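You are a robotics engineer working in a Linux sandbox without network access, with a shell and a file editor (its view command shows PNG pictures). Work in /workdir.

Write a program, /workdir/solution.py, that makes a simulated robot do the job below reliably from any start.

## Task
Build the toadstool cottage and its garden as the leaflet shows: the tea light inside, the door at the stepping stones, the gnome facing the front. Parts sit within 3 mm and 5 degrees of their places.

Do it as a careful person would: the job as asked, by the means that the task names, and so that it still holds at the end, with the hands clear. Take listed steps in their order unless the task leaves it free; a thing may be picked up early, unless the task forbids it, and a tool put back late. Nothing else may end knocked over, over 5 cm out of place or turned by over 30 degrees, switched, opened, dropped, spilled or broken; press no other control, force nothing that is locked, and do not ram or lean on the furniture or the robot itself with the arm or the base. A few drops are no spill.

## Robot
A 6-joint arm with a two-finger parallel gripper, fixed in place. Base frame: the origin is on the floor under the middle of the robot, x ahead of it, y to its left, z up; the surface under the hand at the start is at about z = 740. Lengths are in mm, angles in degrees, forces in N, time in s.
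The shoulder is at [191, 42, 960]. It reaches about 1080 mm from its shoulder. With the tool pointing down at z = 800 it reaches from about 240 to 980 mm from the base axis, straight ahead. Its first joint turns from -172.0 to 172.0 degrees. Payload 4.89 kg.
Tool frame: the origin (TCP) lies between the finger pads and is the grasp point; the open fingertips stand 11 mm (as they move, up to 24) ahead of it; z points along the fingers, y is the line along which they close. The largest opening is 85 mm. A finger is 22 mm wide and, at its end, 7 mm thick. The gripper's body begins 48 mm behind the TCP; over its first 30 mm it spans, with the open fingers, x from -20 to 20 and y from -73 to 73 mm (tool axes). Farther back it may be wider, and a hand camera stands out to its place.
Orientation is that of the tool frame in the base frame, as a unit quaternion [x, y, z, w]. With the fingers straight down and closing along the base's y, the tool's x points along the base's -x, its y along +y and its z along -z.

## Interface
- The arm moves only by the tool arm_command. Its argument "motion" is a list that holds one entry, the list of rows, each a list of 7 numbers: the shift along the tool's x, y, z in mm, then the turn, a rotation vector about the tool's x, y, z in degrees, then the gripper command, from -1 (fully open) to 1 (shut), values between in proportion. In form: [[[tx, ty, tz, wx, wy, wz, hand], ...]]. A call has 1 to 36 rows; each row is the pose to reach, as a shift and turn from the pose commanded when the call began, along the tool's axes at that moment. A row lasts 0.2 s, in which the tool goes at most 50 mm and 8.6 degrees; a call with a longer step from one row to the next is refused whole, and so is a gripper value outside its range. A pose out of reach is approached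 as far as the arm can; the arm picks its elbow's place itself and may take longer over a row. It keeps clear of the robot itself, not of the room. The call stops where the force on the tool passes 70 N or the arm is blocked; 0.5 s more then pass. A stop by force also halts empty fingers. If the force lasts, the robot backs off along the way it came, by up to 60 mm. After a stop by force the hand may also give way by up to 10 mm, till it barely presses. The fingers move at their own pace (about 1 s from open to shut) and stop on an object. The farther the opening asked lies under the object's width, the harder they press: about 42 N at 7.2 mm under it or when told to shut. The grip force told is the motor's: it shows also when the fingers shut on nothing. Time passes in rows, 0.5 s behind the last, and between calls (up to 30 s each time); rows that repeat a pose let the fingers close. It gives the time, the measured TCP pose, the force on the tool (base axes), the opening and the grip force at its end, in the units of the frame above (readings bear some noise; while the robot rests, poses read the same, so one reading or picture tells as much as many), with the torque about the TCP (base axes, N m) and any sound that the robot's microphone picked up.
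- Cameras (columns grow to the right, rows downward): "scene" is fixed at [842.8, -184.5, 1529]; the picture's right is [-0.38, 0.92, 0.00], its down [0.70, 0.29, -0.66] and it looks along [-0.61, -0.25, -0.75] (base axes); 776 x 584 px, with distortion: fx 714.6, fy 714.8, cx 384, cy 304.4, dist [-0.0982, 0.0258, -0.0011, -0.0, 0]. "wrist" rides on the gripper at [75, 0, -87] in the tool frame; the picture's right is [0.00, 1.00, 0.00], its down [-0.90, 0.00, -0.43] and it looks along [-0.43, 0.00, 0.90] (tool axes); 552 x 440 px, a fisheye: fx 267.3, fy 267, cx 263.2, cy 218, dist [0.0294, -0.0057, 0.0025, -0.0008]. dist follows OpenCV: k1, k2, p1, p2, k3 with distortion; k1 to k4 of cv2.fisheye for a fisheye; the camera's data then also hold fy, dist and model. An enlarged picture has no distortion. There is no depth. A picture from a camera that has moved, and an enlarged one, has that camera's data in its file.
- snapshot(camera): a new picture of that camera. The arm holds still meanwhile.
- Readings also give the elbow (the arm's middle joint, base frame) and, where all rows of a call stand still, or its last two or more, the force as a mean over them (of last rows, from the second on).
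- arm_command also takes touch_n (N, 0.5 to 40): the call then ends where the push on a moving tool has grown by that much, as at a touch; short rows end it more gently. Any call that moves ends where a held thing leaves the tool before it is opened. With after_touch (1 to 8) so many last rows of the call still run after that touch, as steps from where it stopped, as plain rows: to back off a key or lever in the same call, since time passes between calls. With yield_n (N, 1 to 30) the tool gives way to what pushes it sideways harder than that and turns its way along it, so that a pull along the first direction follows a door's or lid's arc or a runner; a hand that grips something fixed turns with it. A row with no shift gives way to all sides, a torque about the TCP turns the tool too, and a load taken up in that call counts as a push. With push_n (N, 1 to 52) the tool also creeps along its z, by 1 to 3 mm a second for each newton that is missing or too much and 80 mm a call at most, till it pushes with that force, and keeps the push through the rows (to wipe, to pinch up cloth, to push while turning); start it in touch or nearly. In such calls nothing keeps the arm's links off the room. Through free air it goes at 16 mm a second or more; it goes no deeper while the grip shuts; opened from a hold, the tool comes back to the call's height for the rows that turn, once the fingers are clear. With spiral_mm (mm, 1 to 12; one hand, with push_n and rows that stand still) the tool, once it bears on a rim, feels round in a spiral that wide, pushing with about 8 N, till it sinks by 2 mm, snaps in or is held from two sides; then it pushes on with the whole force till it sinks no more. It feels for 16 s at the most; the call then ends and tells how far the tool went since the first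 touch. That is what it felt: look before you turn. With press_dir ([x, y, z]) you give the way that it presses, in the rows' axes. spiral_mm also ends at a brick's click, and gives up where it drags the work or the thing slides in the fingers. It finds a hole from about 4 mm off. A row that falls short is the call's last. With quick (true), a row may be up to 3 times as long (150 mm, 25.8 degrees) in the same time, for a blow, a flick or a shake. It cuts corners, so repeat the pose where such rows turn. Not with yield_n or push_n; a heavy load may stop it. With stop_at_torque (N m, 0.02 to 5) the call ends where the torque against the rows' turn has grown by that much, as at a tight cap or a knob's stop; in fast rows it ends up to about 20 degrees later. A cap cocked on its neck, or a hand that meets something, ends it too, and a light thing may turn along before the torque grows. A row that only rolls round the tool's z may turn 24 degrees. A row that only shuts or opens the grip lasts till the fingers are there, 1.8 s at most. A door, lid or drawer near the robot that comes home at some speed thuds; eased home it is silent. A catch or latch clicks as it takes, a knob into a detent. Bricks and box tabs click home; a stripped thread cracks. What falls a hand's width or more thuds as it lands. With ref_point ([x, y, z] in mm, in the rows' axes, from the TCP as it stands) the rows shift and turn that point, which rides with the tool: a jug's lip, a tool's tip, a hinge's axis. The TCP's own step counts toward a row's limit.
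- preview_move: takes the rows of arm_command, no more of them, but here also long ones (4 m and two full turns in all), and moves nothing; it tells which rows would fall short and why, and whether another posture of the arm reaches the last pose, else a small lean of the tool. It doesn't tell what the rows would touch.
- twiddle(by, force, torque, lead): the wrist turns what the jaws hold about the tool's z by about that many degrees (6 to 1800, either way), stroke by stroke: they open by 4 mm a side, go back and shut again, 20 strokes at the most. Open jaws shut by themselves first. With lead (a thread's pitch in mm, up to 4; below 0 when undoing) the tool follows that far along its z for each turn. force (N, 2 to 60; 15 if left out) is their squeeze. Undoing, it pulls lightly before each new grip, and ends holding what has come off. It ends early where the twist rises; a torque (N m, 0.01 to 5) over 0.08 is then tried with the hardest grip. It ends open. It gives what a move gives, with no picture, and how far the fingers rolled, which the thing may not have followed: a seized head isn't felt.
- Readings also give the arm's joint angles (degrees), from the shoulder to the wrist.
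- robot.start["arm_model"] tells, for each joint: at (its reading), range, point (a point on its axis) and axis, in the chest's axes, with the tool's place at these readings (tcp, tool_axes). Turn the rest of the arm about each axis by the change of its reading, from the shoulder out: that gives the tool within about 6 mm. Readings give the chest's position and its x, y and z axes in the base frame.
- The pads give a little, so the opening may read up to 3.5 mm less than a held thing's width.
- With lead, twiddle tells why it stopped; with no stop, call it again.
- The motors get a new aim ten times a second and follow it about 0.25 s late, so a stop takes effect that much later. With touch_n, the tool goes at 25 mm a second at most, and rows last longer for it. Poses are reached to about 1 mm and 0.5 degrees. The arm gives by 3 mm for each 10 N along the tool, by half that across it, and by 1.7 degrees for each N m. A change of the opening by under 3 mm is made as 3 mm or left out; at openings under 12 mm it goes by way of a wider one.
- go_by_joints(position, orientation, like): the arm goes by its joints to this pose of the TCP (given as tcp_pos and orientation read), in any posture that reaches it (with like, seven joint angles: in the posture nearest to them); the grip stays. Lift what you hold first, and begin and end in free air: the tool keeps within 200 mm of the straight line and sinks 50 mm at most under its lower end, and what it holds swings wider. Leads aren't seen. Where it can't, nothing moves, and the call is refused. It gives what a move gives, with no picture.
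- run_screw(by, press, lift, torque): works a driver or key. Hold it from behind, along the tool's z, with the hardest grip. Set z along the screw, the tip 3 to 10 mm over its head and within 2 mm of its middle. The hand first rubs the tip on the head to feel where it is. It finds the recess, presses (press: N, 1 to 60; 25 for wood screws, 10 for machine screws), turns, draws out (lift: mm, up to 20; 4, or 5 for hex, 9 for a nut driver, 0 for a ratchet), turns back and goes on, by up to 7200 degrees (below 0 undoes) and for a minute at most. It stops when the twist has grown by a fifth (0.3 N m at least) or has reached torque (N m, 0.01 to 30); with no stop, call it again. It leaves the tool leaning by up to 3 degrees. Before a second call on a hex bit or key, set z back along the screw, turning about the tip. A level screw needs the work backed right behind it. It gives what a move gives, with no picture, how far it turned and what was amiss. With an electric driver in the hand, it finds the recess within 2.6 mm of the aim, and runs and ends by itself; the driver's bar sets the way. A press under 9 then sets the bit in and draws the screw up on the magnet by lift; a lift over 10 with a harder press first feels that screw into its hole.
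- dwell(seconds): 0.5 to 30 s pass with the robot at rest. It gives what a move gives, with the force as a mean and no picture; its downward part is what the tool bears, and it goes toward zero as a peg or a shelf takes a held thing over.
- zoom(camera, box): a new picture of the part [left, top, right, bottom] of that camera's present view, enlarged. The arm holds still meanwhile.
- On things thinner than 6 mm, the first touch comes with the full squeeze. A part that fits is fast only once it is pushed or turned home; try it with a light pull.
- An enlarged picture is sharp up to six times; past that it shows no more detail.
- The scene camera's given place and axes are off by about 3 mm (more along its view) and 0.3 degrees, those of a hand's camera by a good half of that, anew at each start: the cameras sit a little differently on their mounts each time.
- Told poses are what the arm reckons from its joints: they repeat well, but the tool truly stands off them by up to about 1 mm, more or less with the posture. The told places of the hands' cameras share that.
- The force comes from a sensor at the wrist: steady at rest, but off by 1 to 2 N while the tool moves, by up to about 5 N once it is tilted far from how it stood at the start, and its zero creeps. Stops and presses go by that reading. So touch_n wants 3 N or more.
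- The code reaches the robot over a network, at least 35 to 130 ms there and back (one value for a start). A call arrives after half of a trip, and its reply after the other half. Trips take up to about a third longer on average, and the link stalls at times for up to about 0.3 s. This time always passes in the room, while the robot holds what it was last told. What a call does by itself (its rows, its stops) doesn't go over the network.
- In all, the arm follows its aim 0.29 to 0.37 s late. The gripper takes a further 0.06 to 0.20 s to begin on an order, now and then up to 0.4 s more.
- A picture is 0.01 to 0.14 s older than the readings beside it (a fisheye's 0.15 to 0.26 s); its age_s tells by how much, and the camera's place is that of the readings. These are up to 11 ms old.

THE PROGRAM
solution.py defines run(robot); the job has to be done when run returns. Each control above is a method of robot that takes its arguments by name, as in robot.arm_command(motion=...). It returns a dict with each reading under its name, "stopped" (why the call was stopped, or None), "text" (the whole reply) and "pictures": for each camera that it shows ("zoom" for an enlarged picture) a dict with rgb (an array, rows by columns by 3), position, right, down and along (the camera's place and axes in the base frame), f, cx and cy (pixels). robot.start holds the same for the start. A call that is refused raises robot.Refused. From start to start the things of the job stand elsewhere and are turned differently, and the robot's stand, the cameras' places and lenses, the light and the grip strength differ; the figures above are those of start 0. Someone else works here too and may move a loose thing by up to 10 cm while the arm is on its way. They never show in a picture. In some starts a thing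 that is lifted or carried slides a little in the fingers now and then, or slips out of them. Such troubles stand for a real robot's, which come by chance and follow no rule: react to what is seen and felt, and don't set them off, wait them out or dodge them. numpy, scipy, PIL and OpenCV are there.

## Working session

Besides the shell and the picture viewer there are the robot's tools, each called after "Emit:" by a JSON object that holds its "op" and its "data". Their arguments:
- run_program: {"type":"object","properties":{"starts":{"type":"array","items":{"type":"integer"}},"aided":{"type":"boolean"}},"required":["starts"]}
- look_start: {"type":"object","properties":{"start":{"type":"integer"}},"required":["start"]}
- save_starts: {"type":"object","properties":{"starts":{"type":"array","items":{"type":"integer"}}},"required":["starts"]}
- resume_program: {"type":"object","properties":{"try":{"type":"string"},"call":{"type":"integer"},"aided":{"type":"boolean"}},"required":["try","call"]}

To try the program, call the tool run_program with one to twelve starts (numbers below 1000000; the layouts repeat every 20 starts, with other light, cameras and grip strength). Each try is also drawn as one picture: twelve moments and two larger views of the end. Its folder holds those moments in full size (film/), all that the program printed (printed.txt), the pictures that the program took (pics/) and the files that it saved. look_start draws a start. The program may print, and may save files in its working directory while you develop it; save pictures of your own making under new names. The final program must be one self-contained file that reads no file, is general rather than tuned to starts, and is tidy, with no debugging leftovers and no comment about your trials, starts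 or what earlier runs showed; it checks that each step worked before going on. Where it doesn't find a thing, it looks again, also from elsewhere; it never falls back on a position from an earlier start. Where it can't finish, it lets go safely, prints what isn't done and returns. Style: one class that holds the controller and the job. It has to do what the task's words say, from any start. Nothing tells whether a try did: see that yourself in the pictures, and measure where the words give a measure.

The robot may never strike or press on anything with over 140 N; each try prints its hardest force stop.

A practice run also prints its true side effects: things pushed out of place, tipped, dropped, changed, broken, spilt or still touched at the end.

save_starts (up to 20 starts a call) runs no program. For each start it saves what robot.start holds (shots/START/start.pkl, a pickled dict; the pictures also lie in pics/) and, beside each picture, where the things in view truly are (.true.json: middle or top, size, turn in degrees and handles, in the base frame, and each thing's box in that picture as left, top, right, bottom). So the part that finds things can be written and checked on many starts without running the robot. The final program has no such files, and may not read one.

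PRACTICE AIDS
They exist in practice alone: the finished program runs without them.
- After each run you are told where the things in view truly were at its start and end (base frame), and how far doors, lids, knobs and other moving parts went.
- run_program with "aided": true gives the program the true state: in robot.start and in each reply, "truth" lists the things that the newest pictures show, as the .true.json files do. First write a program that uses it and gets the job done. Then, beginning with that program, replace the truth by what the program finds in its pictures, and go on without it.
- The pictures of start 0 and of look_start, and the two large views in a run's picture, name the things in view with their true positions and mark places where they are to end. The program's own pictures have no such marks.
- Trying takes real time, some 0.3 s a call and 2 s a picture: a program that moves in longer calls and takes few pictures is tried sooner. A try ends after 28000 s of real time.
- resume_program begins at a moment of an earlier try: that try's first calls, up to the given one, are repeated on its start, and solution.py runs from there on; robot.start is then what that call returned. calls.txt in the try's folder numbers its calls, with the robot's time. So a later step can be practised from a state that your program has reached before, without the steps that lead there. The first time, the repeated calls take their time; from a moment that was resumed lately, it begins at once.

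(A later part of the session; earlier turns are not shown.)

```bash
cd /workdir && cat src/e_builder.py
```

```text
# -------------------------------------------------------------------------------------------- the job

SEEN = 0.45
SURE = 0.68
TRIES = 6
CORNERS = np.array([(1, 1), (1, -1), (-1, -1), (-1, 1)])


class CottageBuilder:
    """Controls the arm and builds the cottage.  A step that goes wrong raises RuntimeError."""

    def __init__(self, robot):
        self.robot = robot
        self.note(robot.start)
        self.opening = OPEN
        self.lens = robot.start["pictures"]["wrist"]
        self.mount = inverse(self.hand) @ camera_pose(self.lens)
        self.mount_error = np.eye(4)
        self.told_offset = np.zeros(3)
        self.cast = np.array([0, 0, 4.4])
        self.kinds = make_kinds()
        self.steps = make_steps()
        self.plate_shape = body(plate_solids())
        self.plate = self.board = None
        self.floor = TABLE_HEIGHT + BOARD_THICKNESS
        self.fixtures = []
        self.slots = []
        self.pieces = [Record(kind=self.kinds[step.name], at=None, last=None) for step in self.steps]
        self.held = None
        self.plate_in_doubt = False

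    def run(self):
        try:
            self.find_plate()
            self.find_kit()
            for step in self.steps:
                self.carry_out(step)
        except (RuntimeError, self.robot.Refused) as trouble:
            print("Stopped:", trouble)
        self.withdraw()
        missing = [step.name for step in self.steps if step.piece is None]
        print("Not done: " + ", ".join(missing) if missing else "The cottage and its garden are built.")

    # ---- the arm

    def note(self, reading):
        self.reading = reading
        tool = np.eye(4)
        tool[:3, :3] = Rotation.from_quat(reading["orientation"]).as_matrix()
        tool[:3, 3] = reading["tcp_pos"]
        self.hand = tool @ TOOL

    def rows(self, path):
        steps = [inverse(self.hand @ TOOL) @ T @ TOOL for T in path]
        return [[[*D[:3, 3].tolist(), *Rotation.from_matrix(D[:3, :3]).as_rotvec(degrees=True).tolist(),
                  1 - 2 * self.opening / OPEN] for D in steps]]

    def follow(self, path, **options):
        """Runs through the poses; tells whether the arm went all the way without a stop."""
        while path:
            count = next((k for k, T in enumerate(path) if k == 36 or angle_between(self.hand, T) > 165), len(path))
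            self.note(self.robot.arm_command(motion=self.rows(path[:count]), **options))
            if self.held and self.reading["width"] < self.held.width - 2.5:
                self.note_slip()
            if self.reading["stopped"] or distance(self.hand, path[count - 1]) > 6:
                return False
            path = path[count:]
        return True

    def note_slip(self):
        """The fingers have closed further: they hold nothing now, or a thinner part of the piece."""
        self.note(self.robot.dwell(seconds=1))
        piece = self.held.piece
        piece.last = self.hand
        self.held.width = self.reading["width"]
        if self.held.width < 4:
            self.held = None
        raise RuntimeError(f"the {piece.kind.name} slipped in the fingers")

    def move(self, goal):
        for _ in range(3):
            if self.follow(between(self.hand, goal, 30 if self.held else 42)):
                return
            if self.reading["stopped"] and "left the tool" not in self.reading["stopped"]:
                break
        raise RuntimeError("the arm did not get through")

    def settle(self, goal):
        """Takes out the last fraction of a millimetre that the joints' friction leaves."""
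        self.move(goal)
        for _ in range(4):
            error = goal[:3, 3] - self.hand[:3, 3]
            if np.linalg.norm(error[:2]) < 0.25:
                break
            self.follow([shifted(self.hand, 0.7 * error)] * 2)

    def feel_down(self, level, force, slow=()):
        """Lowers the TCP to that level or to a touch, slowly near the levels given; tells if nothing touched."""
        heights = [self.hand[2, 3]]
        while heights[-1] > level:
            near = any(abs(heights[-1] - z) < 4.5 for z in slow)
            heights.append(max(level, heights[-1] - (1 if near else 3)))
        free = self.follow([raised(self.hand, z - heights[0]) for z in heights[1:]], touch_n=force)
        pressed = self.hand[2, 3] - level
        if not self.reading["stopped"] and pressed > 1.5:
            self.follow([raised(self.hand, pressed)])
            return False
        return free

    def set_fingers(self, opening):
        if opening != self.opening:
            self.opening = opening
            self.follow([self.hand] * 3)

    def in_reach(self, *poses):
        path = through(poses, 60, 30)
        path = [path[k] for k in thinned(path, 36)]
        if max(abs(wrist_turn(T)) for T in poses[1:]) > 160:
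            return False
        return "every row is in reach" in self.robot.preview_move(motion=self.rows(path))["text"]

    def outline(self):
        """Boxes round the hand and what it holds."""
        if not self.held:
            return np.vstack([hand_boxes(self.opening), hand_boxes(self.reading["width"])])
        cloud = apply(self.held.pose, self.held.piece.kind.shape.cloud)
        return np.vstack([hand_boxes(self.held.width), [np.c_[cloud.min(0), cloud.max(0)]]])

    def route(self, goal, *beyond):
        """Corners of a clear way to the goal (up, across, down), or None.

        Near the limits of the arm's reach the way up or down slants toward the middle of its range.
        """
        boxes, cloud, ends = self.outline(), self.obstacles(), (self.hand, goal)
        height = max(T[2, 3] for T in ends)
        if np.linalg.norm((goal - self.hand)[:2, 3]) > 40:
            height = max(height, *(self.floor + 95 + T[2, 3] - lowest(boxes, T) for T in ends))
        ways = [unit(T[:2, 3]) * np.sign(600 - np.hypot(*T[:2, 3])) for T in ends]
        for asides in sorted(itertools.product((0, 40, 110), repeat=2), key=sum):
            for level in height + np.arange(0, 240, 20):
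                tops = [shifted(T, (*aside * way, level - T[2, 3])) for T, aside, way in zip(ends, asides, ways)]
                if gap(cloud, boxes, through(tops, 20, 12)) > 11:
                    clear = all(gap(cloud, boxes, between(T, top, 12)) > min(11, 0.8 * gap(cloud, boxes, [T]))
                                for T, top, aside in zip(ends, tops, asides) if aside)
                    if clear and self.in_reach(self.hand, *tops, goal, *beyond):
                        return [*tops, goal]
                    break
        return None

    def travel(self, goal, way=None):
        way = way or self.route(goal)
        if way is None:
            raise RuntimeError("there is no clear way for the hand")
        for corner in way:
            if distance(self.hand, corner) > 2 or angle_between(self.hand, corner) > 1:
                self.move(corner)

    # ---- what is known of the table

    def built(self):
        return [step.piece for step in self.steps if step.piece]

    def bodies(self, but=None):
        """All known things with their poses, apart from one piece, or from the base plate and what it bears."""
        left_out = self.built() if but is self.plate_shape else [but]
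        pieces = [(p.kind.shape, p.at) for p in self.pieces if p.at is not None and all(p is not q for q in left_out)]
        return [(shape, T) for shape, T in self.fixtures if shape is not but] + pieces

    def obstacles(self, but=None):
        return np.vstack([np.zeros((1, 3)), *(apply(T, shape.cloud) for shape, T in self.bodies(but))])

    def level_under(self, point):
        """The height of the table, board, plate or rack under a point."""
        levels = [self.floor - BOARD_THICKNESS]
        for shape, T in self.fixtures:
            top = T[2, 3] + shape.cloud[:, 2].max()
            if share_inside(np.array([[*point[:2], top - 1]]), [(shape, T)]):
                levels.append(top)
        return max(levels)

    def levels_near(self, T):
        """The heights at which a piece may stand near T."""
        seats = [seat for _, seat in self.slots] + [self.plate @ step.place for step in self.steps]
        levels = {seat[2, 3] for seat in seats if distance(seat, T) < 8}
        return levels or {self.level_under(T[:3, 3] + shift) for shift in grid(14, 14)}

    def free_spots(self, piece):
        """Poses on the board with much room round them, well within the arm's reach."""
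        cloud = self.obstacles(piece)
        spots = apply(self.board, grid(240, 40))
        room = KDTree(cloud[cloud[:, 2] > self.floor + 2, :2]).query(spots[:, :2])[0]
        worth = np.minimum(room, 110) - np.abs(np.hypot(*spots[:, :2].T) - 600) / 8
        return [pose(*spot) for spot in spots[np.argsort(-worth)[:3]]]

    # ---- the camera

    def photograph(self, point, radius):
        """An enlarged picture of what lies within the radius of a point."""
        local = apply(inverse(self.hand @ self.mount), point)
        half = radius * self.lens["f"] / np.linalg.norm(local)
        middle = through_lens(self.lens, local)
        height, width = self.lens["rgb"].shape[:2]
        part = np.clip([*(middle - half), *(middle + half)], 0, [width, height] * 2).astype(int).tolist()
        picture = self.robot.zoom(camera="wrist", box=part)["pictures"]["zoom"]
        told = shifted(camera_pose(picture), -self.told_offset)
        view = make_view(picture, told @ self.mount_error, self.cast)
        view.hand = told @ inverse(self.mount)
        view.fingers = body([solid(box(*b), "dark", 12) for b in hand_boxes(self.reading["width"])[1:]])
        return view

    def viewpoint(self, point, yaw, slant, span, pitch=0):
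        """The hand's pose from which the camera sees the point that far off, at that slant to the fingers."""
        sight = span * np.array([np.sin(np.radians(slant)), 0, -np.cos(np.radians(slant))])
        return pose(*point, yaw, pitch) @ pose(*(-sight - self.mount[:3, 3]))

    def look_from(self, viewpoints, point, radius):
        """A picture from the first of the viewpoints that the hand can get to, or None."""
        self.opening = OPEN
        cloud, boxes = self.obstacles(), hand_boxes(OPEN)
        for T in viewpoints:
            if abs(wrist_turn(T)) < 155 and gap(cloud, boxes, [T]) > 14 and self.in_reach(self.hand, T):
                way = self.route(T)
                if way:
                    self.travel(T, way)
                    self.follow([self.hand])
                    return self.photograph(point, radius)
        return None

    def survey(self, points):
        """Wide pictures of the ground round each point."""
        views = []
        for point in points:
            yaw = neutral_yaw(point)
            choices = [self.viewpoint(point, yaw + turn, 12, 290, pitch)
                       for pitch in (0, 15, 30) for turn in (0, -70, 70, -140, 140)]
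            views.append(self.look_from(choices, point, 125))
        return [view for view in views if view]

    def look_closely(self, piece, T, earlier):
        """A picture from the side that shows most of the piece, other than the sides of earlier views."""
        shape, others = piece.kind.shape, self.bodies(piece)
        point, choices = apply(T, shape.middle), []
        for yaw, (slant, pitch) in itertools.product(range(0, 360, 30), ((24, 0), (41, 0), (15, 25))):
            hand = self.viewpoint(point, yaw, slant, 170 + shape.radius, pitch)
            eye = (hand @ self.mount)[:3, 3]
            if abs(wrist_turn(hand)) < 155 and all(unit(eye - point) @ unit(v.camera[:3, 3] - point) < 0.88 for v in earlier):
                worth = len(visible_edges(shape, T, eye, others))
                choices.append((worth * (1 - abs(wrist_turn(hand) - wrist_turn(self.hand)) / 600 - pitch / 60), hand))
        choices.sort(key=lambda choice: -choice[0])
        return self.look_from([hand for _, hand in choices], point, shape.radius + 14)

    def screen(self, views, but=None):
        """Tells the views what else is known to stand in them."""
        for view in views:
            view.others = self.bodies(but) + ([(view.fingers, view.hand)] if view.hand is not None else [])
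        return views

    # ---- finding things

    def candidates(self, area, thing, rests, count, piece=None):
        """Rated poses of a thing in a chart, the best first, apart from places that are taken."""
        shape, step = thing.shape, max(3.0, np.degrees(6 / thing.shape.radius))
        cue, others, found = getattr(thing, "cue", shape), self.bodies(piece), []
        self.screen(area.views, piece)
        for upright, poses in itertools.groupby(rests, lambda T: lean(T) < 1):
            span = 360 if not upright else 360 / thing.turns if thing.turns else step
            guesses = sweep(area, cue, list(poses), np.linspace(0, span, int(np.ceil(span / step)), endpoint=False))
            free = (T for T in itertools.islice(guesses, 12 * count)
                    if share_inside(apply(T, cue.cloud[thinned(cue.cloud, 80)]), others) < 0.35)
            for T in itertools.islice(free, count):
                views = showing(area.views, shape, T)
                if views:
                    turns = (0, -step / 2, step / 2, 180) if thing.turns or not upright else (0,)
                    turned = [turned_about(T, apply(T, shape.middle), turn) for turn in turns]
                    T = best_near(views, shape, turned, grid(7.5, 1.5), 1.0, 100)[1]
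                    loose, tipped = piece is not None, not upright
                    spread = (3, 3, 4 * loose, 8 * tipped, 8 * tipped, 4 * (len(turns) > 1))
                    T = refine(views, shape, T, spread, reaches=(4, 3, 1.5, 1))
                    found.append((rating(views, shape, T), T))
                    if found[-1][0] > SURE:
                        return found[-1:]
        return sorted(found, key=lambda item: -item[0])

    def find_fixture(self, area, thing, level):
        found = self.candidates(area, thing, [pose(z=level)], 6)
        return found[0][1] if found and found[0][0] > 0.4 else None

    def find_square(self, views, shape, guesses):
        """Notes a large thing that stands square to the plate, near one of the guesses."""
        merit, T = best_near(self.screen(views), shape, guesses, grid(120, 4), 2.5, 150)
        if merit > 0.15:
            self.fixtures.append((shape, refine(views, shape, T, (4, 4, 0, 0, 0, 0.5), reaches=(5, 3, 2))))
        return T

    def find_plate(self):
        """Finds the base plate, feels its height and calibrates the hand's camera on its holes."""
        level = self.floor + PLATE_THICKNESS
        picture = self.robot.start["pictures"]["scene"]
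        scene = make_view(picture, camera_pose(picture))
        area = chart([scene], [self.hand[:3, 3]], 800)
        tint = sample(scene.tint, project(scene, np.dstack([area.ground, np.full(area.ground.shape[:2], level)])))
        green = cv2.morphologyEx(np.uint8((tint[..., 0] < -0.25) & (tint[..., 1] < -0.4)), cv2.MORPH_OPEN, np.ones((7, 7)))
< truncated lines 306-432 >
....dstack([area.ground, area.wanted]))[..., :2]
        area.wanted = np.interp((np.abs(local) - BOARD_HALF).max(-1), (30, 100), (1, 0.5))

    def whereabouts(self, piece, area):
        """Where the piece may be in a chart, the likeliest pose first."""
        kind = piece.kind
        self.favour_board(area)
        found = self.candidates(area, kind, [pose(z=self.floor)], 3, piece)
        if not found or found[0][0] < 0.6:
            levels = self.floor + np.array([-BOARD_THICKNESS, 0, PLATE_THICKNESS])
            rests = [raised(T, level) for T in (np.eye(4), *kind.lying) for level in levels]
            found += self.candidates(area, kind, rests, 10, piece)
        return [T for merit, T in sorted(found, key=lambda item: -item[0]) if merit > 0.3]

    def fit(self, piece, views, T, reach):
        """The piece's pose near T, and how well it suits the views."""
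        kind, shape = piece.kind, piece.kind.shape
        self.screen(views, piece)
        if reach:
            T = best_near(views, shape, [T], grid(reach, 1.0), 0.7)[1]
            if kind.turns == 1:
                T = best_near(views, shape, [T @ pose(yaw=a) for a in range(0, 360, 15)], grid(1, 1), 0.5, 250)[1]
        spin = 6 * bool(kind.turns)
        free = refine(views, shape, T, (2, 2, 2.5, 3, 3, spin), T @ pose(*shape.middle), (3, 2, 1.2, 0.7))
        choices = [(rating(views, shape, free), free)]
        eye = views[0].camera[:3, 3]
        for near in (T, free):
            for level in self.levels_near(near) if lean(near) < 12 else ():
                sight = apply(near, shape.middle) - eye
                middle = eye + sight * (level + shape.middle[2] - eye[2]) / sight[2]
                upright = pose(*middle[:2], level, heading(near)) @ pose(*-shape.middle[:2])
                upright = refine(views, shape, upright, (1.5, 1.5, 0, 0, 0, spin), reaches=(2, 1.2, 0.6))
                choices.append((rating(views, shape, upright) + (0.05 if len(views) > 1 else 0.12), upright))
        T = max(choices, key=lambda choice: choice[0])[1]
        return T, rating(views, shape, T)

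    def confirm(self, piece, T, reach=8):
        """Looks closely for the piece near T; if it is there, notes its pose and gives the views."""
        views, merit = [], 0
        for _ in range(3 if piece.kind.turns == 1 or lean(T) > 10 else 2):
            view = self.look_closely(piece, T, views)
            if view:
                views.append(view)
                T, merit = self.fit(piece, views, T, reach if len(views) == 1 else min(reach, 3))
                if merit < 0.15:
                    break
        piece.at = T if merit > SEEN else None
        return views if merit > SEEN else None

    def guesses(self, piece, place):
        """Yields poses to look for the piece at: where it was, near there, where it belongs, then anywhere."""
        def round_about(points):
            return self.whereabouts(piece, chart(self.survey(points), points, 160))[:3]

        if piece.at is not None:
            piece.last = piece.at
            yield piece.at
        if piece.last is not None:
            yield from round_about([(*piece.last[:2, 3] + d, self.floor) for d in CORNERS * 45])
            yield place
        for spread in (1.0, 1.4, 0.8):
            yield from round_about(self.kit_points(spread))

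    def locate(self, piece, place):
        """Makes sure where the piece is, searching for it if need be.  Gives the close views of it."""
        for T in self.guesses(piece, place):
            views = self.confirm(piece, T)
            if views:
                return views
        raise RuntimeError(f"the {piece.kind.name} is not to be found")

    # ---- handling pieces

    def plan(self, piece, places):
        """The best grip with which the piece can be taken and set down at one of the places, or None."""
        kind, others = piece.kind, self.obstacles(piece)
        floors = {id(T): self.level_under(apply(T, kind.shape.middle)) for T in (piece.at, *places)}
        known = {}

        def room(hand, T, grip, lifts):
            key = (grip.opening, *(hand[:3].round(2).ravel() + 0.0))
            if key not in known:
                known[key] = clearance(others, apply(T, kind.shape.cloud), floors[id(T)], hand, grip, lifts)
            return known[key]

        plans = []
        for grip in grips(kind, piece.at, floors[id(piece.at)]):
            if len(plans) > 5 and grip.cost > sorted(plan.cost for plan in plans)[5]:
                break
            hand = piece.at @ grip.hand
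            first = room(hand, piece.at, grip, (0, 20, 45))
            if first < 1.5:
                continue
            cost = grip.cost + 0.7 * max(0, 6 - first) + abs(wrist_turn(hand)) / 200 + lean(hand) / 40
            for T in sorted(places, key=lambda T: abs(wrist_turn(T @ grip.hand) - wrist_turn(hand))):
                second = room(T @ grip.hand, T, grip, (0, 20, 45, 80))
                if second > 1.5:
                    swing = abs(wrist_turn(T @ grip.hand) - wrist_turn(hand))
                    plans.append(Record(cost=cost + 0.7 * max(0, 6 - second) + swing / 200, grip=grip, place=T))
                if second > 6:
                    break
        for plan in sorted(plans, key=lambda plan: plan.cost)[:40]:
            hand, end = piece.at @ plan.grip.hand, plan.place @ plan.grip.hand
            if self.in_reach(self.hand, raised(end, 90), end, raised(end, 90)) and self.route(raised(hand, 55), hand):
                return plan
        return None

    def pick(self, piece, grip, views):
        kind = piece.kind
        self.opening = OPEN
        self.travel(raised(piece.at @ grip.hand, 55))
        self.follow([self.hand])
        view = self.photograph(apply(piece.at, kind.shape.middle), kind.shape.radius + 10)
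        T, _ = self.fit(piece, [*views, view], piece.at, 0)
        if rating([view], kind.shape, T) < 0.8 * SEEN:
            raise RuntimeError(f"the {kind.name} is no longer where it was")
        if not kind.turns:
            T = T @ pose(yaw=heading(inverse(T) @ piece.at))
        piece.at = T
        hand = T @ grip.hand
        self.set_fingers(grip.opening)
        above = apply(T, kind.shape.cloud)[:, 2].max() - lowest(hand_boxes(grip.opening), hand)
        self.move(raised(hand, min(55, above + 8)))
        touched = not self.feel_down(hand[2, 3] + 1, 5, (hand[2, 3],))
        if touched and self.hand[2, 3] > hand[2, 3] + 2.5:
            self.move(raised(hand, 55))
            raise RuntimeError(f"the fingers met something at the {kind.name}")
        if not touched:
            self.settle(hand)
        in_hand = inverse(self.hand) @ T
        width = self.close_fingers(kind)
        if not grip.width * (0.35 if kind.soft else 1) - 3.5 < width < grip.width + 3.5:
            self.set_fingers(grip.opening)
            self.move(raised(hand, 55))
            raise RuntimeError(f"the fingers did not close on the {kind.name}")
        in_hand[1, 3] -= apply(in_hand, grip.at)[1]
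        self.held = Record(piece=piece, grip=grip, width=width, origin=T, first=in_hand, pose=in_hand)
        piece.at = None
        self.held.view = self.look_at_held()
        self.move(raised(self.hand, 24))

    def close_fingers(self, kind):
        """Shuts the fingers, lets a soft piece finish giving way, and tells the opening."""
        self.set_fingers(0.0)
        if kind.soft:
            self.note(self.robot.dwell(seconds=2))
        return self.reading["width"]

    def look_at_held(self):
        shape = self.held.piece.kind.shape
        self.follow([self.hand])
        return self.screen([self.photograph(apply(self.hand @ self.held.first, shape.middle), min(shape.radius + 6, 60))])[0]

    def track(self):
        """Looks whether the held piece has slid in the fingers; gives the picture."""
        held, view = self.held, self.look_at_held()
        now = slip(held.view, view, held.piece.kind.shape, held.first, held.grip.at)
        if now is not None:
            held.pose = now
        return view

    def hover(self, place, depth):
        """Brings the held piece over a place and measures how it sits between the fingers."""
        held = self.held
        self.travel(raised(place @ inverse(held.pose), depth + 28))
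        view = self.track()
        if not held.piece.kind.soft:
            T = view.hand @ held.pose
            pivot = view.hand @ pose(*apply(held.pose, held.grip.at))
            change = inverse(T) @ refine([view], held.piece.kind.shape, T, (0, 1, 0, 1, 0, 0), pivot, (2, 1.5, 1, 0.6))
            held.first, held.pose = held.first @ change, held.pose @ change

    def height_over(self, place):
        return (self.hand @ self.held.pose - place)[2, 3]

    def insert(self, place, depth, rings):
        """Lowers the held piece that deep into its place, feeling for the opening if need be; tells if it went in."""
        if not self.feel_down(self.hand[2, 3] - self.height_over(place) + depth + 6, 4):
            self.track()
        for offset in search_pattern(0.8, rings):
            if self.height_over(place) < depth + 2:
                self.move(raised(self.hand, depth + 4 - self.height_over(place)))
            goal = shifted(place @ inverse(self.held.pose), offset)
            seat = goal[2, 3]
            self.settle(raised(goal, max(depth + 4, self.height_over(place))))
            for force, highest in ((4, depth), (8, depth - 2), (14, 0)):
                self.feel_down(seat - 3, force, (seat + depth, seat))
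                if not 1.2 < self.height_over(place) < highest:
                    break
            self.track()
            if self.height_over(place) < min(2.5, depth / 2):
                return True
        return False

    def release(self):
        held, self.held = self.held, None
        held.piece.at = self.hand @ held.pose
        self.set_fingers(held.grip.opening)
        self.move(raised(self.hand, 55))

    def set_down(self, place):
        """Puts the held piece down off the base plate: at the place if it goes there, else on a free spot."""
        held = self.held
        foot = apply(place, held.piece.kind.shape.cloud)[:, 2].min()
        spots = [shifted(place, spot[:3, 3] - (*place[:2, 3], foot)) for spot in self.free_spots(held.piece)]
        for T in (place, *spots):
            if self.route(raised(T @ inverse(held.pose), PEG + 28), T @ inverse(held.pose)):
                in_slot = any(distance(slot, T) < 3 for _, slot in self.slots)
                self.hover(T, PEG)
                if self.insert(T, PEG, 2 * in_slot) or T is not place:
                    break
        else:
            self.feel_down(self.floor, 4)
        self.release()

    def stand_aside(self, piece, views):
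        """Stands a piece up in a free slot or on the board, where it can be gripped in another way."""
        kind, others = piece.kind, self.bodies(piece)
        slots = [T for name, T in self.slots if name == kind.slot and all(distance(T, U) > 8 for _, U in others)]
        for stands in (slots, self.free_spots(piece)):
            yaws = range(0, 360, 360 // kind.turns if stands is slots and kind.turns > 1 else 30)
            places = [T @ pose(yaw=yaw) for T in stands for yaw in yaws]
            if lean(piece.at) < 10:
                places = [T for T in places if distance(T, piece.at) > 8 or angle_between(T, piece.at) > 50]
            plan = self.plan(piece, places)
            if plan:
                self.pick(piece, plan.grip, views)
                self.set_down(plan.place)
                return
        raise RuntimeError(f"there is no room to grip the {kind.name}")

    def withdraw(self):
        try:
            if self.held:
                self.set_down(self.held.origin)
            self.opening = OPEN
            self.travel(pose(*apply(self.plate, (-50, 130, 230)), heading(self.hand)))
        except (RuntimeError, self.robot.Refused) as trouble:
            print("While withdrawing:", trouble)

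    # ---- the steps

    def place_of(self, step):
        """Where the step's piece belongs, given how the pieces that bear it really stand."""
        place = self.plate @ step.place
        if step.hosts:
            top = (0, 0, step.hosts[0].piece.kind.shape.cloud[:, 2].max())
            real = np.array([apply(host.piece.at, top) for host in step.hosts]) @ [1, 1j, 0]
            drawn = np.array([apply(self.plate @ host.place, top) for host in step.hosts]) @ [1, 1j, 0]
            shift = np.mean(real - drawn)
            turn = np.angle(np.sum((real - real.mean()) * np.conj(drawn - drawn.mean())), deg=True)
            place = shifted(place @ pose(yaw=turn), (shift.real, shift.imag, 0))
        return place

    def sits(self, piece, place):
        """Whether the piece stands at the place; the smoke puff may be turned on its round peg."""
        shift, turn = deviation(piece.kind, piece.at, place)
        return shift < 2.5 and lean(piece.at) < 4 and (turn < 4 or piece.kind.name == "smoke puff")

    def place(self, piece, step):
        """One attempt at a step; tells whether the piece is seen in its place afterward."""
        views = self.locate(piece, self.place_of(step))
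        place = self.place_of(step)
        if self.sits(piece, place):
            return True
        plan = self.plan(piece, alike(piece.kind, place))
        if plan is None:
            self.stand_aside(piece, views)
            return False
        self.pick(piece, plan.grip, views)
        self.hover(plan.place, step.depth)
        self.plate_in_doubt = True
        self.watch_plate(apply(self.plate, (*step.place[:2, 3], 0)))
        place = self.place_of(step) @ inverse(place) @ plan.place
        if not self.insert(place, step.depth, 3):
            raise RuntimeError(f"the {step.name} does not go in")
        self.release()
        if not (self.confirm(piece, place, 0) and self.sits(piece, place)):
            piece.last = place
            raise RuntimeError(f"the {step.name} does not sit right")
        self.plate_in_doubt = False
        return True

    def carry_out(self, step):
        built = self.built()
        piece = min((p for p in self.pieces if p.kind.name == step.name and all(p is not q for q in built)),
                    key=lambda p: np.inf if p.at is None else distance(p.at, self.plate))
        for _ in range(TRIES):
            try:
                if self.held:
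                    self.set_down(self.held.origin)
                if self.plate_in_doubt:
                    self.find_plate_again()
                    self.plate_in_doubt = False
                if self.place(piece, step):
                    step.piece = piece
                    return
            except RuntimeError as trouble:
                print(f"Trying again: {trouble}.")
        raise RuntimeError(f"the {step.name} could not be put in place")


def run(robot):
    CottageBuilder(robot).run()
```

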